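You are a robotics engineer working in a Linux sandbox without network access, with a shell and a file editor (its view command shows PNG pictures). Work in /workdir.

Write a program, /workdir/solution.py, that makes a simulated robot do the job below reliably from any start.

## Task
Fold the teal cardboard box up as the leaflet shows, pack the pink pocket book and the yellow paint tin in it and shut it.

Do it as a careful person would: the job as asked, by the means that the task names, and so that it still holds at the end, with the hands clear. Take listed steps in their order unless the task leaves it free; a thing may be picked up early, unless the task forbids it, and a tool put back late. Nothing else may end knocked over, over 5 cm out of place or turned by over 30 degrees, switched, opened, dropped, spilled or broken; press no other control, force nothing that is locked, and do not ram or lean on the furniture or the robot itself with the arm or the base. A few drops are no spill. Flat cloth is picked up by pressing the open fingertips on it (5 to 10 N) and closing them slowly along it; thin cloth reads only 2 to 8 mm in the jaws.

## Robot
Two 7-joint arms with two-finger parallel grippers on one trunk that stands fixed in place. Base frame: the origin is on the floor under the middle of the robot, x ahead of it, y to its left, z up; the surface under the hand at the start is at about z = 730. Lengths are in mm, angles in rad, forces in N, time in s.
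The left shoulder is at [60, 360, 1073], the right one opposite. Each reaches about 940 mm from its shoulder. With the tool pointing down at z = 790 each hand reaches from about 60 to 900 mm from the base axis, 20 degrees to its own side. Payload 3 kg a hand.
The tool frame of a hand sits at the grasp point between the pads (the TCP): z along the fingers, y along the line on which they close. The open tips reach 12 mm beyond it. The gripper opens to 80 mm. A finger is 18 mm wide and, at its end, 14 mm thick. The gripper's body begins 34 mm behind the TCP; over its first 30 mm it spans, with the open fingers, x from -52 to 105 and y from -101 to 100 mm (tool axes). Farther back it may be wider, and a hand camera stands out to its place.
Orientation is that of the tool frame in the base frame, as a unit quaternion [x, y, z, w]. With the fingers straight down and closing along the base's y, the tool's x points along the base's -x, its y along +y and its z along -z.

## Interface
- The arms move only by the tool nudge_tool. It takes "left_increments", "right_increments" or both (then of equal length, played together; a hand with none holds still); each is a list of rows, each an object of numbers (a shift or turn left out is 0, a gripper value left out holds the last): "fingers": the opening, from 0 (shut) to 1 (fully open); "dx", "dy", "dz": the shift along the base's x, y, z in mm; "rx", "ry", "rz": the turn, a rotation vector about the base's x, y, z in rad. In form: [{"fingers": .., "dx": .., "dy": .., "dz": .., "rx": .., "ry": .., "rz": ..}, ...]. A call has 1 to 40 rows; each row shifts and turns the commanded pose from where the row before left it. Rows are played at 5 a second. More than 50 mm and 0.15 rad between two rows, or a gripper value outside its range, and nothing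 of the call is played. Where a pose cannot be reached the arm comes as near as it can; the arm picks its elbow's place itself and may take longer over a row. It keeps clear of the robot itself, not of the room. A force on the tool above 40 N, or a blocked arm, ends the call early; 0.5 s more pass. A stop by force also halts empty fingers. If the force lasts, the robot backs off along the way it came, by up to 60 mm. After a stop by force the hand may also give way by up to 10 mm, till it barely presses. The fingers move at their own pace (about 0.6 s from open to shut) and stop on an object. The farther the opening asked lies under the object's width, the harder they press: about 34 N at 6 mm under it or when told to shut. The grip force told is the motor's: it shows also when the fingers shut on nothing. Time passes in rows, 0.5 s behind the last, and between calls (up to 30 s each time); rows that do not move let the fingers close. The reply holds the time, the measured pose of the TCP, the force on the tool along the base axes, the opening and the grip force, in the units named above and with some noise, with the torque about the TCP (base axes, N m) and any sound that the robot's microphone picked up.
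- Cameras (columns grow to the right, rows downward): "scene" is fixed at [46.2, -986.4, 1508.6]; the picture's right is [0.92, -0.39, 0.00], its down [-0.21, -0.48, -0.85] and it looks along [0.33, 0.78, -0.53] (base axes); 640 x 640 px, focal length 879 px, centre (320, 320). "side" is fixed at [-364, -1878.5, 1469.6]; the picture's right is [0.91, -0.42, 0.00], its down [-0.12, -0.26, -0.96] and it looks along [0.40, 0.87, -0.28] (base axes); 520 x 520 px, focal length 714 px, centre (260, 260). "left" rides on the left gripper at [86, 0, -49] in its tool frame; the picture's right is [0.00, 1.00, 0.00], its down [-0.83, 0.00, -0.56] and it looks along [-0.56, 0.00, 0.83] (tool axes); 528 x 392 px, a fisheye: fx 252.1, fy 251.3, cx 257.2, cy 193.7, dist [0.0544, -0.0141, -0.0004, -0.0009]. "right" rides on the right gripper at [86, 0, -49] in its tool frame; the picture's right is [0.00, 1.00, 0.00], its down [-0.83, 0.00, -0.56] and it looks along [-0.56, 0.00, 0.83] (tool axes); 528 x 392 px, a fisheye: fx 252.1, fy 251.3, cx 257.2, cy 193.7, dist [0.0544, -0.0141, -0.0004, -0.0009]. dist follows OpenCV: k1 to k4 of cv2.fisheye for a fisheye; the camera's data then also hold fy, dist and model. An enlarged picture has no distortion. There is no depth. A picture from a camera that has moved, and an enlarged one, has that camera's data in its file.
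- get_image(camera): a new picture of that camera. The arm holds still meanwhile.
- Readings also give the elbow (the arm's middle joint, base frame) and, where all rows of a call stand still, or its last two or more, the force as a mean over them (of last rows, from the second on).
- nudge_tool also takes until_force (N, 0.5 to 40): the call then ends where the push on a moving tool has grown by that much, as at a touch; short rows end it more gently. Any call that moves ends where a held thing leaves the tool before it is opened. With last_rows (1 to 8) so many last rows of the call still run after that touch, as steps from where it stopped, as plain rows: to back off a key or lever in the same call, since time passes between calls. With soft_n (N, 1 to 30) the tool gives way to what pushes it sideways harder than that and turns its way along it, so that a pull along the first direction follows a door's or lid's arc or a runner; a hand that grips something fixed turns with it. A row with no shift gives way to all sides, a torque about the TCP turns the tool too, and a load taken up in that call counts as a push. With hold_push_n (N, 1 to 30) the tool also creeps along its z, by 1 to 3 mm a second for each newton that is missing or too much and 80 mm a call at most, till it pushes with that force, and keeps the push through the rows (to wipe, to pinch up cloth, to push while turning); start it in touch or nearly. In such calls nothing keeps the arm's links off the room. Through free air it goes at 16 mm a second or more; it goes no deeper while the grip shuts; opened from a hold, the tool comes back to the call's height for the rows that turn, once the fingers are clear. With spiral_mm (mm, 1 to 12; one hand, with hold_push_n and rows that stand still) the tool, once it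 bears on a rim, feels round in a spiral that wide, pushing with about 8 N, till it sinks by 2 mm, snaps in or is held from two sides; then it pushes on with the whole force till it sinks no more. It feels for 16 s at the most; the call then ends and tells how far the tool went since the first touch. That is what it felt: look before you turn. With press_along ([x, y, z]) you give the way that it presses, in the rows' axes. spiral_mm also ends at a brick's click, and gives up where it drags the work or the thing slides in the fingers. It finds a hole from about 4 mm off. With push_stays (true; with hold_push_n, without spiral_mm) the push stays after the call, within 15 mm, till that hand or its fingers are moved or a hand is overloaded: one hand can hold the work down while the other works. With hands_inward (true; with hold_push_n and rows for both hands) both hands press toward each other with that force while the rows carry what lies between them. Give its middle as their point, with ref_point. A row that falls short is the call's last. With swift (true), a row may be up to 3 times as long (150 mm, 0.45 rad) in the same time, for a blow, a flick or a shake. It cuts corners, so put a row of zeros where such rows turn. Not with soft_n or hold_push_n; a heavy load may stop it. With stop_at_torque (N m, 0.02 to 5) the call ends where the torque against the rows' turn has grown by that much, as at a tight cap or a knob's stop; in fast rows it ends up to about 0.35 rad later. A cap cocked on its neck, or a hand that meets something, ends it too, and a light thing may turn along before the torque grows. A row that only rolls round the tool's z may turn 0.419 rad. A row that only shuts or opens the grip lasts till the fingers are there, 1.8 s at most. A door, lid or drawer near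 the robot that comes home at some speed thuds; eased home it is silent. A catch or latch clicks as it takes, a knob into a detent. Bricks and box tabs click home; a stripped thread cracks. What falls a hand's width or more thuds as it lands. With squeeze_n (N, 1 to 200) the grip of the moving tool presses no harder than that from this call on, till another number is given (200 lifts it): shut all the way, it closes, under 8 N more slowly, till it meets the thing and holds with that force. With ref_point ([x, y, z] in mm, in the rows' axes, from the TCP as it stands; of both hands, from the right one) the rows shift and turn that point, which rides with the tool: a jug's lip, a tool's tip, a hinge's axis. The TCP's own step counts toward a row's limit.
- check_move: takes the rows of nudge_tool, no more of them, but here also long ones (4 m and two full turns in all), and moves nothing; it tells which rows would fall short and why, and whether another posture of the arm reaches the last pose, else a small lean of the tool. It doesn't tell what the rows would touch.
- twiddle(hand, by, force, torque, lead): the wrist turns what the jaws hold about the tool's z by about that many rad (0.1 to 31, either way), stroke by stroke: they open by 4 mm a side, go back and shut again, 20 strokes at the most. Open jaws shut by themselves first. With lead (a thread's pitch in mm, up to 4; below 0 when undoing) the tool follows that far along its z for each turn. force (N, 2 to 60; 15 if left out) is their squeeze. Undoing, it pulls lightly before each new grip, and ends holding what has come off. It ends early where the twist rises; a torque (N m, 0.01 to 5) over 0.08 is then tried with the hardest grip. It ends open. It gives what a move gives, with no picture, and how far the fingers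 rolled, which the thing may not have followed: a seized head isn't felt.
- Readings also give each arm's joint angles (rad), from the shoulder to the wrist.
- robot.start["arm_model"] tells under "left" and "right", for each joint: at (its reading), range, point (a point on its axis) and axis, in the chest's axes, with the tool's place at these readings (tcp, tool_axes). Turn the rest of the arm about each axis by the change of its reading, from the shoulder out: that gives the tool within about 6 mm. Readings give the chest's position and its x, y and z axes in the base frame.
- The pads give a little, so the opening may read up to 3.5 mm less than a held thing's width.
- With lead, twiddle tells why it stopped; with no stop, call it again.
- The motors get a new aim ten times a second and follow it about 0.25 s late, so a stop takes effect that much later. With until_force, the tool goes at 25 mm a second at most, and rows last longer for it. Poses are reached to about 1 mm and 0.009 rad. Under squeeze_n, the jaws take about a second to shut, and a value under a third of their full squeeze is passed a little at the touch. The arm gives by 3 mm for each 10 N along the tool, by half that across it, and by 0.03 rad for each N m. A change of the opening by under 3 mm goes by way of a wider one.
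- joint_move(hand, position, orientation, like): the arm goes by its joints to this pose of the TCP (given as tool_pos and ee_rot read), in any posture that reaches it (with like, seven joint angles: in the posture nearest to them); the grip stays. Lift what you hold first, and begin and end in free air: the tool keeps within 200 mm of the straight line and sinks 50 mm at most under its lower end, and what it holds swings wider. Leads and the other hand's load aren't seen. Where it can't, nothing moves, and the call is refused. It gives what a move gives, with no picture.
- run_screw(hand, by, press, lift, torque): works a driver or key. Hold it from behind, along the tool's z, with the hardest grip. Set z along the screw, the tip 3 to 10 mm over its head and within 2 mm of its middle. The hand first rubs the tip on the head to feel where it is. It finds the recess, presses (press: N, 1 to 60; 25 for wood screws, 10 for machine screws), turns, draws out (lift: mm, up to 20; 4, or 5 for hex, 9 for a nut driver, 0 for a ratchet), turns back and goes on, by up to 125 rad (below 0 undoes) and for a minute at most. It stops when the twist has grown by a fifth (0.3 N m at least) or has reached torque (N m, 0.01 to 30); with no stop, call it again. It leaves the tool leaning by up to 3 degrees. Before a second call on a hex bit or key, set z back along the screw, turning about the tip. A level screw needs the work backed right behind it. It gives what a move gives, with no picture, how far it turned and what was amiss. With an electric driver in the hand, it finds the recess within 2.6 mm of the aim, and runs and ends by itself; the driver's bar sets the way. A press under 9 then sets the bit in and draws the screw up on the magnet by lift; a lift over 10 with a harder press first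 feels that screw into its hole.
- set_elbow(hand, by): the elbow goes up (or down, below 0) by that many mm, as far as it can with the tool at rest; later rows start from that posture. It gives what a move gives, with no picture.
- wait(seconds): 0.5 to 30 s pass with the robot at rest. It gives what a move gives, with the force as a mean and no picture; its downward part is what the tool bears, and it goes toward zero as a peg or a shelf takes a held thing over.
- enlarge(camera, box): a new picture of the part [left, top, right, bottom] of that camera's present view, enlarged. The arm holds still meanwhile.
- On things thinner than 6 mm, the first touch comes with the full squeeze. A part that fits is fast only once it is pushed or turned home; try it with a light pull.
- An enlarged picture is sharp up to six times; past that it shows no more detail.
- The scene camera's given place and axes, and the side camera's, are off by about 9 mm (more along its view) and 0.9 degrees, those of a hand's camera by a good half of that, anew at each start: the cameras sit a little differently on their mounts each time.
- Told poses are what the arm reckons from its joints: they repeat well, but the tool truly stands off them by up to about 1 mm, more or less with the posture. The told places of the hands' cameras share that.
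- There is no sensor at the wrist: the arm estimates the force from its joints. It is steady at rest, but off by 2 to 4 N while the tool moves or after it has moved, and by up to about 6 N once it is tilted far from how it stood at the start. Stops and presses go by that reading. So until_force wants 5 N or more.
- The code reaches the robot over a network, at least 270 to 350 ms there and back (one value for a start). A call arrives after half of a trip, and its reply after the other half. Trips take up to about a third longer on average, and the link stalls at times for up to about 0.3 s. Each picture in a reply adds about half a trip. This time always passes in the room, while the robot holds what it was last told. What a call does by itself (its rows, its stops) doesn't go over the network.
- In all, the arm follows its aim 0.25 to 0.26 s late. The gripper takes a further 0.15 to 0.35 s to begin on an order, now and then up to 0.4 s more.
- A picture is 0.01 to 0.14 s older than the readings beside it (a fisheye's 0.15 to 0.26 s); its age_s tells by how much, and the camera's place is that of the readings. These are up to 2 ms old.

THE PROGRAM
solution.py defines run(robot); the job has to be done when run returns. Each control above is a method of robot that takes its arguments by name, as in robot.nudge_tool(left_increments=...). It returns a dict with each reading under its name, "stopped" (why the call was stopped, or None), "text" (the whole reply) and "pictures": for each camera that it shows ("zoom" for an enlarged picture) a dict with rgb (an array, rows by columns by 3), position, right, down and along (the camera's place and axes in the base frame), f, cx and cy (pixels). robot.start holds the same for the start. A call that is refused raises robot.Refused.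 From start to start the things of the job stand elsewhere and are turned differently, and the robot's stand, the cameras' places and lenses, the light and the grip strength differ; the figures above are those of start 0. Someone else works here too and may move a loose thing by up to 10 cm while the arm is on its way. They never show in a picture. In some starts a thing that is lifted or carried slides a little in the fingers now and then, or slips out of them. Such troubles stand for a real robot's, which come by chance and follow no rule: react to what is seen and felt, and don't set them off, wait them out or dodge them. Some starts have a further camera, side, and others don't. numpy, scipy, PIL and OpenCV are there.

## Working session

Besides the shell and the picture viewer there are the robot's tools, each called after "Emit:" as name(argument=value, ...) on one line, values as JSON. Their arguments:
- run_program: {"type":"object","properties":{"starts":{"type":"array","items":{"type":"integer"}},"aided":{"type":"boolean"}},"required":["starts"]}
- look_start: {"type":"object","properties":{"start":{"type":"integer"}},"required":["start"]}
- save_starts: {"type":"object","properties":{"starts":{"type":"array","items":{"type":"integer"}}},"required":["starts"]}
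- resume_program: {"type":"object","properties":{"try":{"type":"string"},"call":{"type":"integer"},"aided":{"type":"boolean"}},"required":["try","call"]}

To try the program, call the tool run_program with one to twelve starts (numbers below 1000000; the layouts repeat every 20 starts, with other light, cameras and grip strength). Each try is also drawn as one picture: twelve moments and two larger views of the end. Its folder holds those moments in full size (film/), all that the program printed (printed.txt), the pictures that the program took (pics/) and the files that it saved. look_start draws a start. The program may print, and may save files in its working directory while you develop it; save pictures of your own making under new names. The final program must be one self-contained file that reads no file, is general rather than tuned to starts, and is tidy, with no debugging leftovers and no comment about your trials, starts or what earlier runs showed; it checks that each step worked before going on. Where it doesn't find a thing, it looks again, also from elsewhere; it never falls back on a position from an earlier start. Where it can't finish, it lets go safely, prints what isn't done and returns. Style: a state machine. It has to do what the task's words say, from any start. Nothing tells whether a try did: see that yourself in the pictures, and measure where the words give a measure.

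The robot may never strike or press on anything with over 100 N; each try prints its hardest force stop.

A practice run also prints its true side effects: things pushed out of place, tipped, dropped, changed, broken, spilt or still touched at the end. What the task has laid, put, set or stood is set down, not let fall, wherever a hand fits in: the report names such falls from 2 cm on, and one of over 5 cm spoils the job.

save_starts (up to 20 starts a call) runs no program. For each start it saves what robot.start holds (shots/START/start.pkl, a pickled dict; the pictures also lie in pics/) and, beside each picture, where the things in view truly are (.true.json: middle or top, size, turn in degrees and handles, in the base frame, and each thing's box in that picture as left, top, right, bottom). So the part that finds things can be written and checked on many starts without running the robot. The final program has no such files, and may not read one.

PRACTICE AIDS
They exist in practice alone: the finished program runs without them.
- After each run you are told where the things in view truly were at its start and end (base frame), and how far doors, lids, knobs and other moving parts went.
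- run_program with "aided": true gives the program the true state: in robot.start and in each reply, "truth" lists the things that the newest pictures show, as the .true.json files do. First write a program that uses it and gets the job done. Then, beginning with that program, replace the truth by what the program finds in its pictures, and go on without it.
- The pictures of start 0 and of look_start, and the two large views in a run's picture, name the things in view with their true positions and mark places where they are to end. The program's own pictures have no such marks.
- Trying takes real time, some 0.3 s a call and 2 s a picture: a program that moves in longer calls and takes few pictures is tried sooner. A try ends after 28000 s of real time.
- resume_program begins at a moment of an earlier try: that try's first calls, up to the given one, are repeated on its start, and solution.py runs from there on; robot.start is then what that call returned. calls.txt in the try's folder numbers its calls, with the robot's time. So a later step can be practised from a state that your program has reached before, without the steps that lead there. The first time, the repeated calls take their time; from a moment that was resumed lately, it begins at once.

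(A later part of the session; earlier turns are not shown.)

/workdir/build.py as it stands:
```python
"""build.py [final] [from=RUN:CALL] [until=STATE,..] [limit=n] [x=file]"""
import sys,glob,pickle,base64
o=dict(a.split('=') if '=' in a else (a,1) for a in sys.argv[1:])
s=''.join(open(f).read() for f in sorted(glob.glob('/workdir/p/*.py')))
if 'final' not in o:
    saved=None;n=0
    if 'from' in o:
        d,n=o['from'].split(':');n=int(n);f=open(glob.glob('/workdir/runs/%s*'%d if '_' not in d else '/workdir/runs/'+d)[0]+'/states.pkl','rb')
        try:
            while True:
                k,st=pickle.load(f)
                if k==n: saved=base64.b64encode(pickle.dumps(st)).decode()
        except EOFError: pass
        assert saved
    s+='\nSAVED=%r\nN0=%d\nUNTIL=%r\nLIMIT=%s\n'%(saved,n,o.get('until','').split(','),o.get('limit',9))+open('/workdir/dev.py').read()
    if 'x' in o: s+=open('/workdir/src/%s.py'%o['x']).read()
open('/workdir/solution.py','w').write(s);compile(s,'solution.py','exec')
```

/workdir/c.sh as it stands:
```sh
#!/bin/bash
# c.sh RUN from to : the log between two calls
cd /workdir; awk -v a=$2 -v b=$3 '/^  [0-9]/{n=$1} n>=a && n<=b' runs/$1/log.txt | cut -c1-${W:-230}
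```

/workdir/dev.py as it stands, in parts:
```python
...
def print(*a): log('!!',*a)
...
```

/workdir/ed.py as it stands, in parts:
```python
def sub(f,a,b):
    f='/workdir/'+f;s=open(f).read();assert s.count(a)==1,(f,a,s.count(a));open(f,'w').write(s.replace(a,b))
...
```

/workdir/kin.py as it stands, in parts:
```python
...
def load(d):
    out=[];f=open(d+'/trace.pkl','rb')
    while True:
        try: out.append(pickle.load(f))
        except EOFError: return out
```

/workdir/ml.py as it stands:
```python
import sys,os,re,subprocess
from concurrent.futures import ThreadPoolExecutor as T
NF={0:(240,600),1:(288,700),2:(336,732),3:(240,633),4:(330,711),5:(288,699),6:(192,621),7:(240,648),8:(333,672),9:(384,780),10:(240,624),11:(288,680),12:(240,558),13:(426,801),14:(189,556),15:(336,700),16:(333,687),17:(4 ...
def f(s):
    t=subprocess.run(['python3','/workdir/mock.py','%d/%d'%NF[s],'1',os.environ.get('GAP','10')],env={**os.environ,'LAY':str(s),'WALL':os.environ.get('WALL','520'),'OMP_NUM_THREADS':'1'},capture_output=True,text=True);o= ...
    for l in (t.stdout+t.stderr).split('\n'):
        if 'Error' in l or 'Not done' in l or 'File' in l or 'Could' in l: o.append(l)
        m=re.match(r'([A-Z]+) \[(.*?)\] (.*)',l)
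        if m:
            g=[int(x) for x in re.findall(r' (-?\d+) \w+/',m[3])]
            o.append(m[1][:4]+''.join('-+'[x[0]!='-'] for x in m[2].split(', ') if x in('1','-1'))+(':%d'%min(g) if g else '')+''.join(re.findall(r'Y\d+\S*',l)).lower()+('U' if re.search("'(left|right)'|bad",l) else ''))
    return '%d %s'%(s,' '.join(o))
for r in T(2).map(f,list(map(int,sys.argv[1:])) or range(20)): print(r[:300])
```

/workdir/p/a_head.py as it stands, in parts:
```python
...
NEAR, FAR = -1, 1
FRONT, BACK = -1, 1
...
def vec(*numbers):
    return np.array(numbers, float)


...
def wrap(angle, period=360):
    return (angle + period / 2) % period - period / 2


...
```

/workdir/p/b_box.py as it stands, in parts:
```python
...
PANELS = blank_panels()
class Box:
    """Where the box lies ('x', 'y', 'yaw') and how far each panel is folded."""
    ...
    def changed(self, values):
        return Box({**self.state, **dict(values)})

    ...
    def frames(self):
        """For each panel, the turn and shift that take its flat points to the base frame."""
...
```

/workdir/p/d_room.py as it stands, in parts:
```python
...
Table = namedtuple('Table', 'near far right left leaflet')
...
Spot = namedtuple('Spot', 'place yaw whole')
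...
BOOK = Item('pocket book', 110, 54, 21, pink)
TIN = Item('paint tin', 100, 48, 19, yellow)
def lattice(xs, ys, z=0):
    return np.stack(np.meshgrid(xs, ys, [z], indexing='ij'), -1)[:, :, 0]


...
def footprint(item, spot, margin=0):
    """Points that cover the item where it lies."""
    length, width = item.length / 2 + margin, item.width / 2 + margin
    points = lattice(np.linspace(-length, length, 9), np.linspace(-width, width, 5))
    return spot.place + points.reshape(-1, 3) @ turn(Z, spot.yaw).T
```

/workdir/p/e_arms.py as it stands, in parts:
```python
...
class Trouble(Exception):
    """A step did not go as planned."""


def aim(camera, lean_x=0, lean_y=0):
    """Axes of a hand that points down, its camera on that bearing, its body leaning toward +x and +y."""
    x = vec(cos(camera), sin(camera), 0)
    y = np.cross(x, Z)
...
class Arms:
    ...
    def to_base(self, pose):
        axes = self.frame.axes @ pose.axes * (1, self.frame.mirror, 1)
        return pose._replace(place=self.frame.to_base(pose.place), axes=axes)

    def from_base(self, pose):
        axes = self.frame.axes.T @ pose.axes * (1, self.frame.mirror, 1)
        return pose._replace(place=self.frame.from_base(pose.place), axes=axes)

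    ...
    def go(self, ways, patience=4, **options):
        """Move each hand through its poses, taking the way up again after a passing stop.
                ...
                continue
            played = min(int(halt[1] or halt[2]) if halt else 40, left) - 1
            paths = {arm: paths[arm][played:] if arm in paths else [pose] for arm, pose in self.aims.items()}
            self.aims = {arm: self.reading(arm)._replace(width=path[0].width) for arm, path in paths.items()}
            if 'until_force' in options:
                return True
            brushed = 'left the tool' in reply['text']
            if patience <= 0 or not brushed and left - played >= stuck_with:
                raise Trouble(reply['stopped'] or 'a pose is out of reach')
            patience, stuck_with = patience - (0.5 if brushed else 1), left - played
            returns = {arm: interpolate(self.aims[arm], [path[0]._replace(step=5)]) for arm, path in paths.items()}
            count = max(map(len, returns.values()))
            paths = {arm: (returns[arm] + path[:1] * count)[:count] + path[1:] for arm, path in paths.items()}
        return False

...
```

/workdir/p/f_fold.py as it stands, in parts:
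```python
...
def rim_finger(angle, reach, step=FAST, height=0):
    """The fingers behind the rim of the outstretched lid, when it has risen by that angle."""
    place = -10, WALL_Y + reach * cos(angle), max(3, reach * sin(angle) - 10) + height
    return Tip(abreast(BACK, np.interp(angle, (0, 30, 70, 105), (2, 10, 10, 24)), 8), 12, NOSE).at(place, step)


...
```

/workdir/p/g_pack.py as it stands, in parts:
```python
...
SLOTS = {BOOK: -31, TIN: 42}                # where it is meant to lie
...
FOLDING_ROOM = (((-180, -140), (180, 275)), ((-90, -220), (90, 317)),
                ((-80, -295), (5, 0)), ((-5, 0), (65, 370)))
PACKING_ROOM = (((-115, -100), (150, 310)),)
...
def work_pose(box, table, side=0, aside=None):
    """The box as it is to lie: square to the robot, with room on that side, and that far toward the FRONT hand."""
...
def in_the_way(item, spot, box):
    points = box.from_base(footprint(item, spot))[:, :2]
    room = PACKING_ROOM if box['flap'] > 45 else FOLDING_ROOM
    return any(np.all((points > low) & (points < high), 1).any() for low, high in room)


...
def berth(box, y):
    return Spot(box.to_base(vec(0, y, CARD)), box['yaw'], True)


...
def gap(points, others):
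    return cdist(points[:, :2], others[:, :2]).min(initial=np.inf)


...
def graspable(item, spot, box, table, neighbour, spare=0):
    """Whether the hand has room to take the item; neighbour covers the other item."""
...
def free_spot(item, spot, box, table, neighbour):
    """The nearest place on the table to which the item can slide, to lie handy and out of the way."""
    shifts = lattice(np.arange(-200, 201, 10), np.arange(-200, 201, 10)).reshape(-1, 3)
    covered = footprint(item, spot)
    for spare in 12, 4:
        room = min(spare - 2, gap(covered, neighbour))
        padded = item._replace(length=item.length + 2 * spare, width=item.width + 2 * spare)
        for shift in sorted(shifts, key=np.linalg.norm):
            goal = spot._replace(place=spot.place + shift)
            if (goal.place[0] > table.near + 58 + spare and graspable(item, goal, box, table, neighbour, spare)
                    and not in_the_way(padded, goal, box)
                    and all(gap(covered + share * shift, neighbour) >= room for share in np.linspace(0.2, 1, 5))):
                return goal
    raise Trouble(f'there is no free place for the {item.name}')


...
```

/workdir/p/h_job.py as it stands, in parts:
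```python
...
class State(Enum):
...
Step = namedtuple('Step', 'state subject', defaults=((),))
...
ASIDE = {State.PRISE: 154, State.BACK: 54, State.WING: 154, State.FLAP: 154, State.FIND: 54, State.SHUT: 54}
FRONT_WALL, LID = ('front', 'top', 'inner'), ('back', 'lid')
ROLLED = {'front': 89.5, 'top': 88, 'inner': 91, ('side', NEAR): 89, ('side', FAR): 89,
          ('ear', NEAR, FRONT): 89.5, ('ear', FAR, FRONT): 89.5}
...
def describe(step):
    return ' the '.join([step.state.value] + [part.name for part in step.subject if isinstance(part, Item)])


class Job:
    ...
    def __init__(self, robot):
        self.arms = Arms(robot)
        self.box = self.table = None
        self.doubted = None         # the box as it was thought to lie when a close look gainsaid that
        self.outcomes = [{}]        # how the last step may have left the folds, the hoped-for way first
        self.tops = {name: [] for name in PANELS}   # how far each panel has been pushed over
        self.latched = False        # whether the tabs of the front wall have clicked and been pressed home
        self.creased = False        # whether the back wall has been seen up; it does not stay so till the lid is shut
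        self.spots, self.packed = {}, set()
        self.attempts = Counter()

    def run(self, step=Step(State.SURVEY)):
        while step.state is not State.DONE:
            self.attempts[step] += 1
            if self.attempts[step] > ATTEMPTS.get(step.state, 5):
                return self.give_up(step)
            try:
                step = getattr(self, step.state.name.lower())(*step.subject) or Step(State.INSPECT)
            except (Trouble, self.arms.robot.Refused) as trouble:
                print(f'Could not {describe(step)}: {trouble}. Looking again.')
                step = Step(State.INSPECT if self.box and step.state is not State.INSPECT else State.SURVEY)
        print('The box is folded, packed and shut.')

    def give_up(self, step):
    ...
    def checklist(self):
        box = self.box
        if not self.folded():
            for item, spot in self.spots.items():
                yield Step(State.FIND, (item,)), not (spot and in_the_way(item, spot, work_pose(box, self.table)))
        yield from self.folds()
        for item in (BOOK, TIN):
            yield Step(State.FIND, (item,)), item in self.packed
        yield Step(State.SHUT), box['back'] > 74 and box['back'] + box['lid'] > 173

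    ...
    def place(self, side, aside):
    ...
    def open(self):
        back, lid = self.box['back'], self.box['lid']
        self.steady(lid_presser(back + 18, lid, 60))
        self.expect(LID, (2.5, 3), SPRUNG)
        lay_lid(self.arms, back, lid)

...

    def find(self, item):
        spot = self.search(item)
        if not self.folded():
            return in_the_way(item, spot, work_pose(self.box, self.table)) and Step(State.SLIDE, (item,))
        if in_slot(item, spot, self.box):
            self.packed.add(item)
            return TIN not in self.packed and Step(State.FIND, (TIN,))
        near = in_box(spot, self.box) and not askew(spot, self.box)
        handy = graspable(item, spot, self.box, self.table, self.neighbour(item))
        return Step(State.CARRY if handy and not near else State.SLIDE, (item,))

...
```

```bash
cd /workdir; cat > tmp/moved.py <<'E'
import glob,pickle,numpy as np,os
seen=set()
for f in sorted(glob.glob('runs/*/trace.pkl')):
    run=f.split('/')[1];st=run.split('start')[1]
    T=[];fh=open(f,'rb')
    try:
        while True: T.append(pickle.load(fh))
    except Exception: pass
    if not T or T[0][2].get('n',1)>3 or len(T)<150: continue
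    last={};low={};out=[]
    for name,k,r in T:
        for nm in last:
            for h in('left','right'):
                p=np.array(r.get(h+'_tool_pos',[0,0,9999]))
                if p[2]<775 and np.linalg.norm(p[:2]-last[nm][0][:2])<(320 if 'box' in nm else 150): low[nm]=True
        for t in r.get('truth',[]):
            nm=t['name']
            if nm in('pink pocket book','yellow paint tin','teal cardboard box'):
                c=np.array(t['centre'])
                if nm in last and np.linalg.norm(c-last[nm][0])>15 and not low.get(nm): out.append('%s %s->%s c%d-%d t%.0f'%(nm[:6],last[nm][0][:2],c[:2],last[nm][1],r['n'],r.get('clock',0)))
                last[nm]=(c,r['n']);low[nm]=False
                for h in('left','right'):
                    p=np.array(r.get(h+'_tool_pos',[0,0,9999]))
                    if (p[2]<775 or c[2]>750) and np.linalg.norm(p[:2]-c[:2])<(320 if 'box' in nm else 150): low[nm]=True
    seen.add(st)
    if out: print(run,out)
print(len(seen),sorted(map(int,seen)))
E
python3 tmp/moved.py 2>&1 | cut -c1-260
```

```text
068_start16 ['teal c [472. -53.]->[462. -25.] c76-77 t176', 'teal c [474. -50.]->[467. -27.] c104-105 t256', 'teal c [475. -51.]->[468. -82.] c123-124 t303', 'teal c [472. -59.]->[484. -70.] c152-153 t368']
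077_start1 ['yellow [428. 432.]->[410. 379.] c277-278 t0', 'yellow [410. 379.]->[404. 362.] c278-279 t666']
078_start11 ['yellow [417. 420.]->[458. 402.] c255-256 t643', 'yellow [458. 402.]->[473. 396.] c256-257 t0']
081_start34 ['yellow [453. 350.]->[495. 375.] c331-332 t0', 'yellow [495. 375.]->[518. 388.] c332-333 t770']
082_start40 ['yellow [508. 322.]->[485. 386.] c288-289 t690']
57 [0, 1, 2, 3, 4, 5, 6, 7, 8, 9, 10, 11, 12, 13, 14, 15, 16, 17, 18, 19, 22, 23, 26, 34, 35, 38, 40, 41, 44, 45, 47, 49, 53, 60, 63, 66, 67, 68, 70, 71, 72, 74, 76, 77, 79, 83, 86, 89, 90, 94, 95, 100, 106, 109, 112, 113, 114]
```

```bash
cd /workdir; cat ed.py; cat > tmp/e1.py <<'E'
import sys;sys.path.insert(0,'/workdir')
from ed import *
sub(G,"((-80, -295), (5, 0)), ((-5, 0), (65, 370)))","((-80, -295), (5, 0)), ((-55, 0), (65, 355)))")
sub(E,'''    """A step did not go as planned."""
''','''    """A step did not go as planned."""


class Blocked(Trouble):
    """A hand could not go on along its way."""
''')
sub(E,"raise Trouble(reply['stopped'] or 'a pose is out of reach')","raise Blocked(reply['stopped'] or 'a pose is out of reach')")
sub(H,"""        self.spots, self.packed = {}, set()
""","""        self.spots, self.packed = {}, set()
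        self.suspects = set()       # items to look at again, as they may have come to lie in a hand's way
""")
sub(H,"""                print(f'Could not {describe(step)}: {trouble}. Looking again.')
""","""                print(f'Could not {describe(step)}: {trouble}. Looking again.')
                if isinstance(trouble, Blocked) and step.state in ON_TABLE:
                    self.suspects = {BOOK, TIN}
""")
sub(H,"""FRONT_WALL, LID =""","""ON_TABLE = State.SIDE, State.ROLL, State.PRISE, State.BACK, State.WING, State.FLAP    # a finger lands beside the box
FRONT_WALL, LID =""")
sub(H,"""                yield Step(State.FIND, (item,)), not (spot and in_the_way(item, spot, work_pose(box, self.table)))
""","""                hinders = item in self.suspects or spot and in_the_way(item, spot, work_pose(box, self.table))
                yield Step(State.FIND, (item,)), not hinders
""")
sub(H,"""    def find(self, item):
""","""    def find(self, item):
        self.suspects.discard(item)
""")
E
python3 tmp/e1.py; diff -r bak/p096 p
cat > tmp/room.py <<'E'
import sys,glob,json,numpy as np
for f in sorted(glob.glob('/workdir/p/*.py')): exec(compile(open(f).read(),f,'exec'))
NF={0:(240,600),1:(288,700),2:(336,732),3:(240,633),4:(330,711),5:(288,699),6:(192,621),7:(240,648),8:(333,672),9:(384,780),10:(240,624),11:(288,680),12:(240,558),13:(426,801),14:(189,556),15:(336,700),16:(333,687),17:(420,790),18:(235,600),19:(420,800)}
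NEW=FOLDING_ROOM;OLD=NEW[:3]+(((-5,0),(65,370)),)
for s,(near,foot) in NF.items():
    T={}
    for f in glob.glob('/workdir/shots/%s/pics/*.true.json'%s):
        d=json.load(open(f));T.update({t['name']:t for t in (d if isinstance(d,list) else d.get('things',d))})
    sp={i:Spot(vec(*T[n]['centre'][:2],730),T[n]['yaw'],True) for i,n in((BOOK,'pink pocket book'),(TIN,'yellow paint tin'))}
    b=T['teal cardboard box'];box=Box({'x':b['centre'][0],'y':b['centre'][1],'yaw':b['yaw']})
    table=Table(near,foot,-310,542,np.array([[foot,y,730] for y in range(-150,200,10)]))
    w=work_pose(box,table);wb=work_pose(box,table,0,54)
    fing=wb.to_base(lattice(np.linspace(-30,10,9),np.linspace(314,333,5)).reshape(-1,3))
    o='%2d m%+d'%(s,box.mirror)
    for i in sp:
        FOLDING_ROOM=OLD;a=in_the_way(i,sp[i],w);FOLDING_ROOM=NEW;c=in_the_way(i,sp[i],w)
        o+=' | %s %s yaw%4d old%d new%d gap%4.0f'%(i.name[-4:],np.round(w.from_base(sp[i].place)[:2]),wrap(sp[i].yaw,180),a,c,gap(fing,footprint(i,sp[i])))
        if c:
            try:
                g=free_spot(i,sp[i],w,table,footprint(*[(j,sp[j]) for j in sp if j is not i][0]));o+=' ->%s gap%3.0f'%((g.place-sp[i].place)[:2],gap(fing,footprint(i,g)));sp[i]=g
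            except Trouble as e: o+=' NOFREE'
    print(o)
E
python3 tmp/room.py
```

```text
def sub(f,a,b):
    f='/workdir/'+f;s=open(f).read();assert s.count(a)==1,(f,a,s.count(a));open(f,'w').write(s.replace(a,b))
def between(f,a,b,new):
    f='/workdir/'+f;s=open(f).read();assert s.count(a)==1,(f,a,s.count(a));i=s.index(a);j=s.index(b,i+len(a)) if b else len(s);open(f,'w').write(s[:i]+new+s[j:])
A,B,C,D,E,F,G,H=['p/%s.py'%n for n in 'a_head b_box c_view d_room e_arms f_fold g_pack h_job'.split()]
diff -r bak/p096/e_arms.py p/e_arms.py
21a22,25
> class Blocked(Trouble):
>     """A hand could not go on along its way."""
> 
> 
180c184
<                 raise Trouble(reply['stopped'] or 'a pose is out of reach')
---
>                 raise Blocked(reply['stopped'] or 'a pose is out of reach')
diff -r bak/p096/g_pack.py p/g_pack.py
16c16
<                 ((-80, -295), (5, 0)), ((-5, 0), (65, 370)))
---
>                 ((-80, -295), (5, 0)), ((-55, 0), (65, 355)))
diff -r bak/p096/h_job.py p/h_job.py
27a28
> ON_TABLE = State.SIDE, State.ROLL, State.PRISE, State.BACK, State.WING, State.FLAP    # a finger lands beside the box
51a53
>         self.suspects = set()       # items to look at again, as they may have come to lie in a hand's way
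62a65,66
>                 if isinstance(trouble, Blocked) and step.state in ON_TABLE:
>                     self.suspects = {BOOK, TIN}
212c216,217
<                 yield Step(State.FIND, (item,)), not (spot and in_the_way(item, spot, work_pose(box, self.table)))
---
>                 hinders = item in self.suspects or spot and in_the_way(item, spot, work_pose(box, self.table))
>                 yield Step(State.FIND, (item,)), not hinders
401a407
>         self.suspects.discard(item)
 0 m-1 | book [  10. -447.] yaw -47 old0 new0 gap 652 |  tin [ 133. -319.] yaw -10 old0 new0 gap 571
 1 m+1 | book [102. 358.] yaw  83 old1 new1 gap  59 ->[10. 30.] gap 70 |  tin [-27. 480.] yaw  62 old0 new0 gap 103
 2 m-1 | book [ -25. -414.] yaw -56 old0 new0 gap 636 |  tin [  14. -251.] yaw  35 old1 new1 gap 486 ->[70. 40.] gap528
 3 m-1 | book [ -43. -373.] yaw -59 old0 new0 gap 576 |  tin [ 143. -367.] yaw -69 old0 new0 gap 590
 4 m+1 | book [ 44. 414.] yaw  86 old1 new0 gap  35 |  tin [232. 471.] yaw -42 old0 new0 gap 233
 5 m+1 | book [ 18. 392.] yaw  28 old1 new1 gap  19 ->[-40.  30.] gap 57 |  tin [ 47. 510.] yaw -58 old0 new0 gap 140
 6 m+1 | book [ 30. 433.] yaw -40 old0 new0 gap  84 |  tin [161. 422.] yaw -83 old0 new0 gap 148
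 7 m+1 | book [-64. 448.] yaw  60 old0 new0 gap  85 |  tin [ 80. 448.] yaw  17 old0 new0 gap 104
 8 m+1 | book [ 20. 448.] yaw -69 old0 new0 gap  67 |  tin [152. 397.] yaw -75 old0 new0 gap 133
 9 m-1 | book [ -91. -351.] yaw  52 old0 new0 gap 579 |  tin [  74. -309.] yaw  35 old0 new0 gap 545
10 m+1 | book [-71. 454.] yaw   7 old0 new0 gap 123 |  tin [273. 445.] yaw -73 old0 new0 gap 268
11 m+1 | book [-75. 351.] yaw  -3 old0 new1 gap   2 ->[200.  40.] gap 74 |  tin [-38. 463.] yaw -83 old0 new0 gap  91
12 m+1 | book [ 23. 377.] yaw -70 old1 new1 gap  12 ->[ 0. 60.] gap 70 |  tin [247. 352.] yaw  73 old0 new0 gap 199
13 m+1 | book [148. 409.] yaw -19 old0 new0 gap 108 |  tin [ 29. 515.] yaw -13 old0 new0 gap 164
14 m+1 | book [-74. 364.] yaw  -3 old0 new1 gap  28 ->[100.  40.] gap 72 |  tin [149. 488.] yaw  80 old0 new0 gap 174
15 m-1 | book [  28. -367.] yaw -37 old0 new0 gap 597 |  tin [ 215. -366.] yaw  46 old0 new0 gap 625
16 m+1 | book [-11. 433.] yaw  88 old0 new0 gap  53 |  tin [107. 380.] yaw -33 old0 new0 gap  76
17 m+1 | book [-27. 402.] yaw -80 old1 new1 gap  20 ->[ 0. 30.] gap 49 |  tin [102. 438.] yaw  55 old0 new0 gap  95
18 m+1 | book [-36. 496.] yaw  24 old0 new0 gap 150 |  tin [172. 461.] yaw -72 old0 new0 gap 184
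19 m-1 | book [ -66. -363.] yaw  86 old0 new0 gap 589 |  tin [-123. -231.] yaw -89 old0 new0 gap 469
```

```bash
cd /workdir; cat > tmp/mc.py <<'E'
import sys,glob,json,numpy as np,time
for f in sorted(glob.glob('/workdir/p/*.py')): exec(compile(open(f).read(),f,'exec'))
NF={0:(240,600),1:(288,700),2:(336,732),3:(240,633),4:(330,711),5:(288,699),6:(192,621),7:(240,648),8:(333,672),9:(384,780),10:(240,624),11:(288,680),12:(240,558),13:(426,801),14:(189,556),15:(336,700),16:(333,687),17:(420,790),18:(235,600),19:(420,800)}
L=[]
for s,(near,foot) in NF.items():
    T={}
    for f in glob.glob('/workdir/shots/%s/pics/*.true.json'%s):
        d=json.load(open(f));T.update({t['name']:t for t in (d if isinstance(d,list) else d.get('things',d))})
    L.append((near,foot,T['teal cardboard box'],{i:Spot(vec(T[n]['centre'][0]-near,T[n]['centre'][1],730),T[n]['yaw'],True) for i,n in((BOOK,'pink pocket book'),(TIN,'yellow paint tin'))}))
if len(sys.argv)>1: FOLDING_ROOM=FOLDING_ROOM[:3]+(eval(sys.argv[1]),)
cnt=Counter();far=[]
for k,(n0,_,b,sp0) in enumerate(L):
  for near,foot in (190,570),(240,610),(288,690),(333,700),(384,780),(423,800):
   for swap in 0,1:
    sp={i:s._replace(place=s.place+near*X) for i,s in zip((BOOK,TIN)[::1-2*swap],sp0.values())}
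    box=Box({'x':b['centre'][0]-n0+near,'y':b['centre'][1],'yaw':b['yaw']})
    table=Table(near,foot,-310,542,np.array([[foot,y,730] for y in range(-150,200,10)]))
    cnt['all']+=1
    for stage,w in ('fold',work_pose(box,table)),('pack',work_pose(box,table,0,54).changed({'flap':78,**ROLLED,('ear',-1,1):88,('ear',1,1):88,('wing',1):92,('wing',-1):92})):
        try:
            for i,j in (BOOK,TIN),(TIN,BOOK):
                nb=footprint(j,sp[j])
                if in_the_way(i,sp[i],w) if stage=='fold' else not graspable(i,sp[i],w,table,nb):
                    g=free_spot(i,sp[i],w,table,nb);cnt[stage]+=1;d=np.linalg.norm(g.place-sp[i].place);cnt[stage+'>130']+=d>130;sp[i]=g
                if stage=='pack': sp[i]=berth(w,SLOTS[i])
        except Trouble: cnt['NOFREE '+stage]+=1;print(k,near,swap,stage,i.name,[(s.place[:2].round(),round(wrap(s.yaw,180))) for s in (sp[i],sp[j])]);break
print(dict(cnt))
E
(OMP_NUM_THREADS=1 python3 tmp/mc.py > tmp/mc1.txt &  OMP_NUM_THREADS=1 python3 tmp/mc.py "((-45,0),(25,342))" > tmp/mc2.txt; wait); cat tmp/mc1.txt tmp/mc2.txt
```

```text
11 190 1 pack pocket book [(array([319., 420.]), -83), (array([392., 368.]), -3)]
17 190 0 fold pocket book [(array([308., 355.]), -80), (array([437., 391.]), 55)]
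17 190 1 fold paint tin [(array([308., 355.]), -80), (array([437., 391.]), 55)]
{'all': 240, 'pack': 133, 'pack>130': np.int64(2), 'fold': 86, 'fold>130': np.int64(12), 'NOFREE pack': 1, 'NOFREE fold': 2}
17 190 0 fold pocket book [(array([308., 355.]), -80), (array([437., 391.]), 55)]
17 190 1 fold paint tin [(array([308., 355.]), -80), (array([437., 391.]), 55)]
{'all': 240, 'pack': 134, 'pack>130': np.int64(2), 'fold': 60, 'fold>130': np.int64(13), 'NOFREE fold': 2}
```

```bash
cd /workdir; python3 - <<'E'
from ed import *
sub(G,"((-55, 0), (65, 355)))","((-50, 0), (30, 345)))")
sub(G,"np.arange(-200, 201, 10), np.arange(-200, 201, 10)","np.arange(-200, 261, 10), np.arange(-200, 201, 10)")
E
python3 tmp/room.py | grep -e "new1" -e old1; OMP_NUM_THREADS=1 python3 tmp/mc.py
```

```text
 1 m+1 | book [102. 358.] yaw  83 old1 new1 gap  59 ->[ 0. 30.] gap 60 |  tin [-27. 480.] yaw  62 old0 new0 gap 103
 2 m-1 | book [ -25. -414.] yaw -56 old0 new0 gap 636 |  tin [  14. -251.] yaw  35 old1 new1 gap 486 ->[70. 40.] gap528
 4 m+1 | book [ 44. 414.] yaw  86 old1 new0 gap  35 |  tin [232. 471.] yaw -42 old0 new0 gap 233
 5 m+1 | book [ 18. 392.] yaw  28 old1 new1 gap  19 ->[-30.  20.] gap 43 |  tin [ 47. 510.] yaw -58 old0 new0 gap 140
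11 m+1 | book [-75. 351.] yaw  -3 old0 new1 gap   2 ->[160.  30.] gap 40 |  tin [-38. 463.] yaw -83 old0 new0 gap  91
12 m+1 | book [ 23. 377.] yaw -70 old1 new1 gap  12 ->[30. 20.] gap 47 |  tin [247. 352.] yaw  73 old0 new0 gap 199
14 m+1 | book [-74. 364.] yaw  -3 old0 new1 gap  28 ->[100.  20.] gap 52 |  tin [149. 488.] yaw  80 old0 new0 gap 174
17 m+1 | book [-27. 402.] yaw -80 old1 new1 gap  20 ->[ 0. 20.] gap 39 |  tin [102. 438.] yaw  55 old0 new0 gap  95
{'all': 240, 'pack': 134, 'pack>130': np.int64(2), 'fold': 67, 'fold>130': np.int64(15)}
```

```bash
cd /workdir; python3 - <<'E'
s=open('tmp/room.py').read()
s=s.replace("sp[i]=g","fr=box.frames();rim=np.concatenate([p.rim@fr[n][0].T+fr[n][1] for n,p in PANELS.items()]);o+=' blank %s'%[round(gap(rim,footprint(i,sp[i])+k*(g.place-sp[i].place))) for k in np.linspace(0,1,6)];sp[i]=g")
open('tmp/room.py','w').write(s)
E
python3 tmp/room.py | grep -e "new1"
```

```text
 1 m+1 | book [102. 358.] yaw  83 old1 new1 gap  59 ->[ 0. 30.] gap 60 blank [56, 62, 68, 74, 80, 83] |  tin [-27. 480.] yaw  62 old0 new0 gap 103
 2 m-1 | book [ -25. -414.] yaw -56 old0 new0 gap 636 |  tin [  14. -251.] yaw  35 old1 new1 gap 486 ->[70. 40.] gap528 blank [34, 33, 33, 36, 44, 52]
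 5 m+1 | book [ 18. 392.] yaw  28 old1 new1 gap  19 ->[-30.  20.] gap 43 blank [16, 22, 28, 34, 40, 47] |  tin [ 47. 510.] yaw -58 old0 new0 gap 140
11 m+1 | book [-75. 351.] yaw  -3 old0 new1 gap   2 ->[160.  30.] gap 40 blank [64, 67, 74, 82, 89, 98] |  tin [-38. 463.] yaw -83 old0 new0 gap  91
12 m+1 | book [ 23. 377.] yaw -70 old1 new1 gap  12 ->[30. 20.] gap 47 blank [4, 3, 6, 7, 9, 10] |  tin [247. 352.] yaw  73 old0 new0 gap 199
14 m+1 | book [-74. 364.] yaw  -3 old0 new1 gap  28 ->[100.  20.] gap 52 blank [28, 30, 33, 36, 38, 44] |  tin [149. 488.] yaw  80 old0 new0 gap 174
17 m+1 | book [-27. 402.] yaw -80 old1 new1 gap  20 ->[ 0. 20.] gap 39 blank [34, 38, 42, 46, 50, 54] |  tin [102. 438.] yaw  55 old0 new0 gap  95
```

```bash
cd /workdir; python3 - <<'E'
s=open('tmp/room.py').read()
s=s.replace("    print(o)","""    w1=work_pose(box,table,NEAR);gs=[]
    for k in np.linspace(0,1,7):
        bb=box.changed({n:box[n]+k*(w1[n]-box[n]) for n in('x','y','yaw')});fr=bb.frames();rim=np.concatenate([p.rim@fr[n][0].T+fr[n][1] for n,p in PANELS.items()])
        gs.append(round(min(gap(rim,footprint(i,sp[i])) for i in sp)))
    print(s,gs)""")
open('tmp/room2.py','w').write(s)
E
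python3 tmp/room2.py; python3 ml.py
```

```text
0 [123, 122, 123, 123, 123, 124, 125]
1 [83, 72, 62, 52, 44, 37, 31]
2 [52, 39, 43, 52, 62, 64, 62]
3 [78, 89, 100, 112, 118, 125, 132]
4 [65, 63, 62, 44, 37, 42, 51]
5 [47, 48, 50, 51, 52, 53, 54]
6 [54, 56, 58, 61, 63, 66, 70]
7 [76, 76, 77, 77, 78, 79, 80]
8 [95, 88, 83, 77, 73, 70, 68]
9 [89, 88, 74, 72, 80, 87, 80]
10 [103, 106, 110, 113, 116, 118, 120]
11 [98, 91, 83, 75, 67, 57, 48]
12 [10, 12, 17, 21, 24, 27, 29]
13 [177, 156, 139, 129, 123, 105, 98]
14 [44, 44, 45, 46, 47, 47, 48]
15 [70, 75, 84, 95, 107, 119, 132]
16 [71, 69, 67, 65, 62, 60, 58]
17 [54, 49, 51, 54, 57, 57, 56]
18 [129, 133, 136, 139, 141, 141, 143]
19 [31, 29, 27, 25, 24, 23, 23]
0 
1 
2 EAR+-y521 SHUTy524
3 
4 
5 
6 ROLLy0[3,l6,c7]
7 
8 
9 SHUTy520
10 CARRy521
11 
12 
13 SLIDy520
14 EAR--:10 ROLLy0[3,l6,c7]
15 SHUTy523
16 
17 
18 SLIDy521
19 
```

```bash
cd /workdir; cat > src/stale.py <<'E'

def experiment(job):
    f=job.survey
    def g():
        f();s=job.spots[BOOK];job.spots[BOOK]=s._replace(place=s.place+vec(20,60,0))
    job.survey=g
    job.run()
E
python3 build.py x=stale limit=4
```

```text
(no output)
```

Emit:
run_program(starts=[111], aided=true)

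```text
start 111: the program ran to its end; ended at 952 s after 380 calls; force stops 1, the hardest at 40 N; side effects: none; picture: runs/097_start111/film.png
truly, at the start (base frame, mm): teal cardboard box middle [476.0, -94.0, 731.0], turned -7.0 degrees; pink pocket book middle [380.0, 308.0, 740.0], turned -3.0 degrees; teal cardboard box inside top [476.0, -93.0, 733.0], turned -7.0 degrees; yellow paint tin middle [417.0, 420.0, 739.0], turned 97.0 degrees; teal cardboard box back wall middle [487.0, 6.0, 731.0], turned to -0.0 degrees (shut 90.0, open 0.0); teal cardboard box right side middle [581.0, -107.0, 731.0], turned to -0.0 degrees (shut 90.0, open 0.0); teal cardboard box left side middle [371.0, -82.0, 731.0], turned to -0.0 degrees (shut 90.0, open 0.0); teal cardboard box right back ear middle [592.0, -7.0, 731.0], turned to 0.0 degrees (shut 90.0, open 0.0); teal cardboard box left back ear middle [383.0, 18.0, 731.0], turned to 0.0 degrees (shut 90.0, open 0.0); teal cardboard box front wall middle [464.0, -194.0, 731.0], turned to -0.0 degrees (shut 90.0, open 0.0); teal cardboard box lid middle [499.0, 101.0, 731.0], turned to 0.0 degrees (shut 90.0, open 0.0); teal cardboard box wall top middle [461.0, -221.0, 731.0], turned to -0.0 degrees (shut 90.0, open 0.0); teal cardboard box right front ear middle [569.0, -208.0, 731.0], turned to -0.0 degrees (shut 90.0, open 0.0); teal cardboard box left front ear middle [359.0, -184.0, 731.0], turned to -0.0 degrees (shut 90.0, open 0.0); teal cardboard box right lid wing middle [594.0, 93.0, 731.0], turned to 0.0 degrees (shut 90.0, open 0.0); teal cardboard box left lid wing middle [404.0, 115.0, 731.0], turned to 0.0 degrees (shut 90.0, open 0.0)
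truly, at the end (base frame, mm): teal cardboard box middle [448.0, -54.0, 731.0], turned 0.0 degrees; pink pocket book middle [450.0, -84.0, 743.0], turned 0.0 degrees; teal cardboard box inside top [448.0, -52.0, 733.0], turned 0.0 degrees; yellow paint tin middle [448.0, -10.0, 742.0], turned 0.0 degrees; teal cardboard box wall top middle [448.0, -128.0, 780.0], turned to 86.5 degrees (shut 90.0, open 0.0); teal cardboard box right front ear middle [500.0, -128.0, 756.0], turned to 89.6 degrees (shut 90.0, open 0.0); teal cardboard box lid flap middle [448.0, -119.0, 759.0], turned to 86.5 degrees (shut 90.0, open 0.0); teal cardboard box front wall middle [448.0, -131.0, 756.0], turned to 89.4 degrees (shut 90.0, open 0.0); teal cardboard box inner wall middle [448.0, -124.0, 756.0], turned to 92.6 degrees (shut 90.0, open 0.0); teal cardboard box lid middle [448.0, -47.0, 779.0], turned to 93.1 degrees (shut 90.0, open 0.0); teal cardboard box right lid wing middle [524.0, -50.0, 760.0], turned to 92.7 degrees (shut 90.0, open 0.0); teal cardboard box left front ear middle [395.0, -127.0, 756.0], turned to 89.6 degrees (shut 90.0, open 0.0); teal cardboard box right side middle [530.0, -55.0, 756.0], turned to 89.6 degrees (shut 90.0, open 0.0); teal cardboard box right back ear middle [503.0, 19.0, 756.0], turned to 89.4 degrees (shut 90.0, open 0.0); teal cardboard box back wall middle [449.0, 24.0, 756.0], turned to 87.4 degrees (shut 90.0, open 0.0); teal cardboard box left lid wing middle [372.0, -49.0, 760.0], turned to 91.6 degrees (shut 90.0, open 0.0)
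truly, parts that move: teal cardboard box back wall turns from 90 (shut) to 0 (open) degrees: -0 at the start, -0.1 to 90.6 on the way, 87.4 at the end; teal cardboard box right side turns from 90 (shut) to 0 (open) degrees: -0 at the start, -0 to 143.8 on the way, 89.6 at the end; teal cardboard box left side turns from 90 (shut) to 0 (open) degrees: -0 at the start, -0 to 142.1 on the way, 89.6 at the end; teal cardboard box right back ear turns from 90 (shut) to 0 (open) degrees: 0 at the start, -17.1 to 92.5 on the way, 89.4 at the end; teal cardboard box left back ear turns from 90 (shut) to 0 (open) degrees: 0 at the start, -12.5 to 92.5 on the way, 89.4 at the end; teal cardboard box front wall turns from 90 (shut) to 0 (open) degrees: -0 at the start, -0 to 90.5 on the way, 89.4 at the end; teal cardboard box lid turns from 90 (shut) to 0 (open) degrees: 0 at the start, -0.1 to 93.6 on the way, 93.1 at the end; teal cardboard box wall top turns from 90 (shut) to 0 (open) degrees: -0 at the start, -0 to 97.9 on the way, 86.5 at the end
```

```bash
cd /workdir; grep -e '^==' -e '!!' -e '##' runs/097_start111/log.txt | grep -v INSPECT | cut -c1-260
```

```text
== 0 t=0 SURVEY 
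== 12 t=15 PLACE [-1, None]
== 23 t=41 SIDE [-1]
== 38 t=73 SIDE [1]
== 53 t=113 SIDE [-1]
== 67 t=149 SIDE [1]
== 80 t=185 EAR [1, -1]
== 91 t=212 EAR [1, 1]
== 101 t=236 EAR [-1, 1]
== 113 t=263 EAR [-1, -1]
== 124 t=288 ROLL 
  141 f[-42 -70 26] e[0.2 1.6 -0.2] F[0 0 1] w14 | y=-45 to=70 ti=0 in=104 ## stopped in row 3 (right hand): the held thing left the tool; the commanded pose is now the measured one
  148 f[-42 -73 28] e[0.4 -0.3 8.1] F[-7 -2 22] w9 | to=81 z=0 ## heard: click, click
== 153 t=358 LATCH 
== 162 t=375 PLACE [0, 154]
== 173 t=406 PRISE 
== 187 t=434 PLACE [0, 54]
== 198 t=460 BACK 
  205 b[-6 324 33] e[2.7 203.4 -194.3] F[-2 1 0] w15 | x=437 z=0 ## stopped in row 4 (left hand): the force on the tool passed its limit at 40 N (the readings are from after the stop); the commanded pose is now the measured one
== 213 t=495 OPEN 
== 226 t=533 PLACE [-1, 154]
== 237 t=563 WING [-1]
== 253 t=604 WING [1]
== 269 t=645 FLAP 
== 282 t=680 PLACE [0, 54]
== 294 t=710 FIND ['pocket book']
== 298 t=724 CARRY ['pocket book']
  307 b[447 -62 25] e[0.5 1.2 5.7] F[-2 1 0] w54 | ## stopped in row 18 (left hand): the force on the tool changed by as much as was asked; the commanded pose now lies on the row's line, as far along as the tool got
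== 309 t=755 FIND ['pocket book']
== 312 t=760 FIND ['paint tin']
== 314 t=764 CARRY ['paint tin']
  323 b[445 -9 24] e[-1.7 -0.1 4.8] F[-1 1 0] w47 | ## stopped in row 18 (left hand): the force on the tool changed by as much as was asked; the commanded pose now lies on the row's line, as far along as the tool got
== 324 t=787 FIND ['paint tin']
== 330 t=801 SHUT 
== 352 t=876 SHUT 
!! Could not shut the lid: the box seems to have moved. Looking again.
== 360 t=890 SHUT 
!! The box is folded, packed and shut.
```

```bash
cd /workdir; W=260 ./c.sh 097_start111 326 380
```

```text
  327 b[491 150 170] e[0.7 -0.2 0.1] F[-2 1 0] w80 | y=-52
  328 f[490 -150 170] e[-0.2 0.3 0.1] F[-2 0 2] w80 b[491 150 170] e[0.6 0.1 -0.3] F[-2 1 0] w80 |
    fit 4 share 0.59 moved 2.7 (0.2s)
    fit 10 share 0.63 moved 1.3 (0.1s)
   seen fr=89.5 to=88.0(+1.7) in=91.0(-1.8) ba=2.0 li=1.1 fl=80.2 sN=89.0 eNf=89.5 eNb=86.3 wN=93.2 sF=89.0 eFf=89.5 eFb=83.7 wF=93.3 x=446.7 y=-51.3 ya=0.1 elb 238.0 -337.0
== 330 t=801 SHUT 
  331 JM left [-0.4 0.1 0.8 2.5 -0.2 0.6 -1. ] dq 0.04 t807 |
  332 f[96 -84 97] e[0.1 -0.6 -0. ] F[0 0 -1] w80 b[-76 230 78] e[-0.5 0.1 0. ] F[-2 1 -1] w26 |
    fit 3 share 0.41 moved 1.8 (0.1s)
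  335 f[96 -79 62] e[0.4 -0.5 5.6] F[-2 0 12] w80 |
  336 f[97 -79 62] e[0.5 -0.5 5.6] F[-1 1 12] w80 b[-76 230 36] e[-0.3 0.4 0.3] F[-1 0 0] w3 |
  337 f[97 -79 62] e[0.7 -0.4 5.6] F[-2 1 12] w80 b[-76 163 153] e[0. -0.3 0. ] F[-2 1 0] w26 | ba=10 li=3.1 wN=92
  338 f[97 -79 62] e[0.8 -0.5 5.5] F[1 1 11] w80 b[18 31 171] e[-0.4 -0.4 -0.5] F[-2 2 1] w30 | ba=90 li=27 eFb=90
  339 f[97 -80 62] e[0.8 -0.6 5.5] F[-1 2 12] w80 b[0 52 88] e[-0.2 -0.6 0.7] F[-1 1 2] w50 | li=52 eNb=90
  340 f[96 -129 71] e[-0.3 -0.1 0.5] F[-1 1 1] w80 |
  341 f[0 -126 76] e[-0.2 -0.4 1.1] F[0 3 -1] w44 b[0 46 76] e[-0.2 0.1 0.1] F[-1 2 2] w50 | li=70
  342 f[0 -76 68] e[-0.1 -0.5 1.1] F[0 0 1] w44 | fl=103
  343 b[0 44 68] e[-0.4 0.3 2.6] F[-3 2 7] w50 | li=81 fl=108
  344 f[0 -101 71] e[-0.3 0.1 0.6] F[-1 0 1] w44 | li=86 fl=94
  345 b[0 43 64] e[-0.1 0. 6. ] F[-5 5 15] w50 | li=92 fl=88
  346 f[0 -59 61] e[-0.3 0.1 0.7] F[0 0 1] w44 b[0 42 63] e[0.3 -0.6 5.8] F[-4 4 14] w50 | x=447 y=-53
  347 b[1 41 63] e[0.9 -1.2 5.9] F[-2 2 13] w50 |
  348 b[-1 92 116] e[-0.7 -0.6 -1.4] F[-1 2 -1] w50 | ba=88 li=93 sF=90 fl=87
  349 f[0 -60 85] e[0.2 -1. 0.7] F[-1 1 0] w44 |
== 349 t=874 INSPECT 
  350 f[490 -150 211] e[-0.1 -0.4 1.2] F[-1 -1 0] w80 b[490 150 210] e[0.1 -0.2 -0.3] F[-2 0 -1] w80 |
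    fit 3 share 0.44 moved 3.5 (0.2s)
    fit 10 share 0.62 moved 16.2 (0.1s)
   seen fr=89.5 to=88.0(+1.6) in=91.0(-1.8) ba=81.7(-5.7) li=90.2(-3.4) fl=80.2(-5.9) sN=89.0 eNf=89.5 eNb=86.3(-3.1) wN=93.2(+1.6) sF=89.0 eFf=89.5 eFb=83.7(-5.7) wF=93.3 x=444.5(-2.7) y=-58.2(-4.2) ya=-0.0 elb 324.0 -323.0
== 352 t=876 SHUT 
  353 JM right [-0.4 -0. 0.8 2.5 0. 0.7 -1.1] dq 0.63 t883 |
  354 JM left [0. -0. 0.5 2.5 0. 0.7 -1.1] dq 0.27 t884 |
  355 f[96 -84 97] e[-0. -0.4 0.2] F[0 2 1] w80 b[18 290 210] e[-0.2 -0.4 0.2] F[-1 2 1] w30 |
    fit 3 share 0.37 moved 5.5 (0.1s)
!! Could not shut the lid: the box seems to have moved. Looking again.
== 357 t=886 INSPECT 
  358 f[490 -149 170] e[-0.2 0.8 0.1] F[-1 2 1] w80 b[490 146 170] e[-0.1 0.6 0.1] F[-1 2 0] w80 |
    fit 3 share 0.37 moved 0.5 (0.2s)
    fit 10 share 0.40 moved 2.2 (0.1s)
   seen fr=89.5 to=88.0(+1.6) in=91.0(-1.8) ba=81.5(-5.9) li=91.2(-2.4) fl=80.2(-5.9) sN=89.0 eNf=89.5 eNb=86.3(-3.1) wN=93.2(+1.6) sF=89.0 eFf=89.5 eFb=83.7(-5.7) wF=93.3 x=444.3(-2.8) y=-58.4(-4.3) ya=-0.2 elb 323.0 -334.0
== 360 t=890 SHUT 
  361 JM left [-0.3 0.1 0.7 2.5 -0.1 0.6 -1. ] dq 0.07 t893 |
  362 f[97 -84 97] e[0.7 0.2 -0. ] F[1 1 -1] w80 b[18 290 210] e[-0.4 -0.3 -0.4] F[-1 1 0] w30 |
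    fit 3 share 0.37 moved 5.4 (0.1s)
  365 f[97 -78 61] e[0.8 0.9 4. ] F[-2 0 10] w80 |
  366 f[97 -78 61] e[1.1 0.8 4. ] F[0 0 9] w80 b[18 26 141] e[0.2 -0.4 -0.2] F[-1 1 -1] w30 |
  367 f[97 -78 61] e[1.2 0.8 4. ] F[0 0 8] w80 b[0 53 88] e[-0.1 0.2 -0.2] F[-1 0 0] w50 |
  368 f[96 -128 71] e[0.3 0.7 0.1] F[1 2 0] w80 |
  369 f[1 -125 75] e[0.8 0.6 0.1] F[0 0 0] w44 b[1 47 75] e[1.1 0.6 -0.7] F[-2 2 0] w50 |
  370 f[1 -74 67] e[0.5 1. 0.8] F[-2 -1 -1] w44 |
  371 b[1 44 66] e[0.6 0.2 -0. ] F[-2 0 -1] w50 |
  372 f[0 -100 71] e[0. 0.5 0.3] F[0 0 0] w44 |
  373 b[1 42 63] e[1.2 -0.7 5.4] F[-5 3 15] w50 | ba=90 eNb=92 eFb=92
  374 f[0 -59 63] e[0.5 0.3 2.5] F[-3 -1 5] w44 b[2 42 63] e[1.5 -0.8 5.4] F[-4 2 14] w50 |
  375 b[2 42 63] e[2. -0.8 5.6] F[-4 2 13] w50 | x=448
  376 f[1 -58 63] e[0.8 0.5 2.5] F[-1 -1 6] w44 b[1 93 117] e[0.8 0.4 -0.1] F[-2 2 2] w50 | ba=87 eNb=89
  377 f[1 -59 85] e[0.8 0.1 0.6] F[0 1 -1] w44 | eFb=89
== 377 t=949 INSPECT 
  378 f[490 -150 210] e[0.1 0.2 0.2] F[0 -2 2] w80 b[490 146 210] e[0.1 -0. -0.4] F[-2 0 -1] w80 |
    fit 3 share 0.43 moved 6.7 (0.2s)
    fit 10 share 0.53 moved 4.1 (0.1s)
   seen fr=89.5 to=88.0 in=91.0(-1.6) ba=88.5 li=90.3(-2.8) fl=80.2(-6.3) sN=89.0 eNf=89.5 eNb=86.3(-3.1) wN=93.2(+1.6) sF=89.0 eFf=89.5 eFb=83.7(-5.7) wF=93.3 x=445.5(-2.9) y=-53.1(+1.0) ya=-0.4 elb 324.0 -323.0
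!! The box is folded, packed and shut.
```

View /workdir/runs/097_start111/film.png

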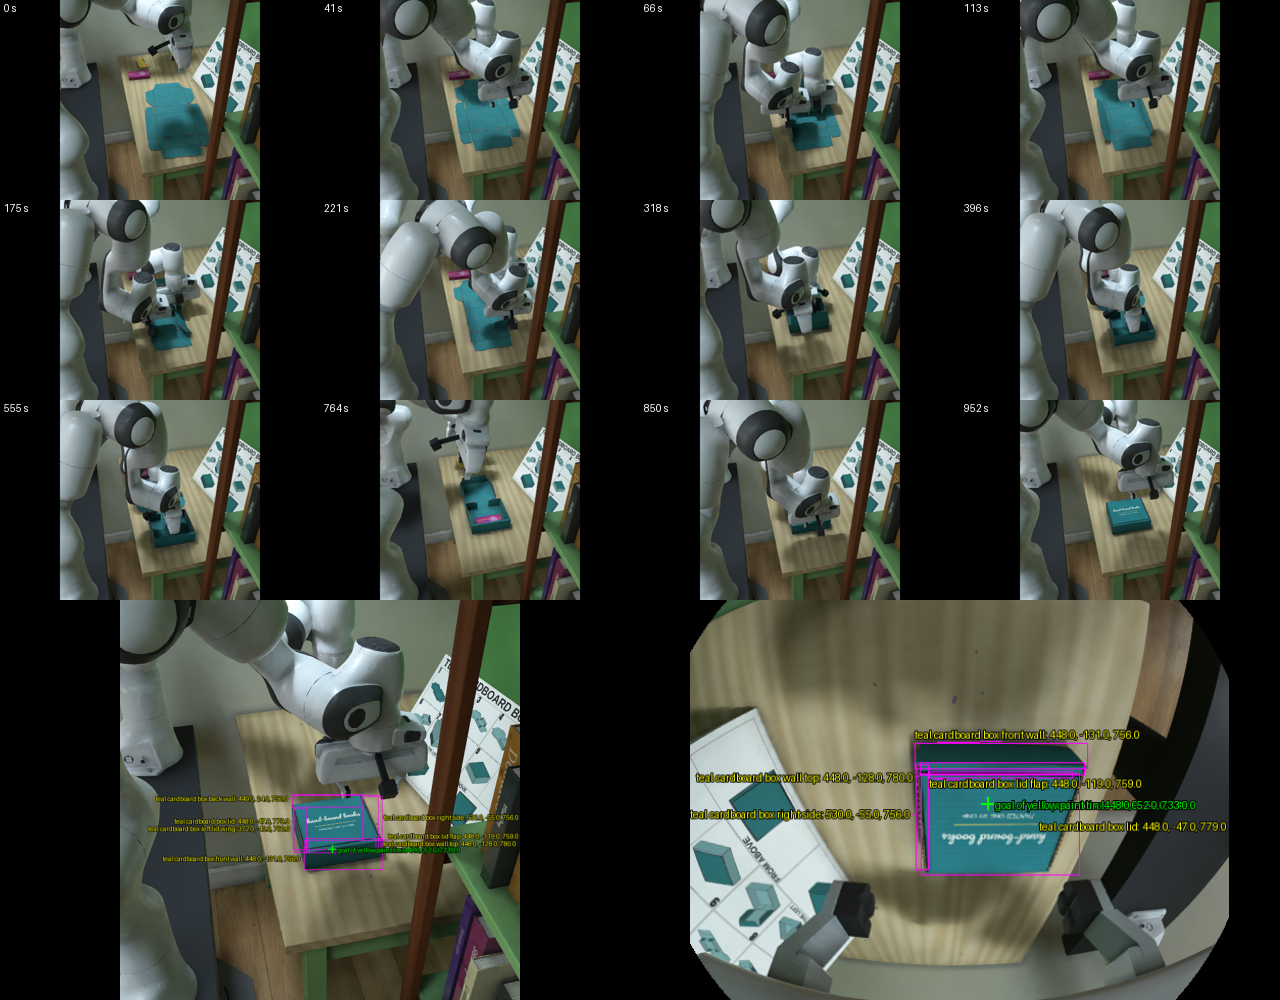

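```bash
cd /workdir; cat > src/susp.py <<'E'

def experiment(job):
    global raise_back
    real=raise_back
    def once(arms,flap):
        global raise_back
        raise_back=real
        arms.go({BACK:[rim_finger(0,238,height=22)]})
        raise Blocked('test')
    raise_back=once
    job.run(Step(State.BACK))
E
python3 build.py x=susp from=097_start111:198 until=WING limit=4
```

```text
(no output)
```

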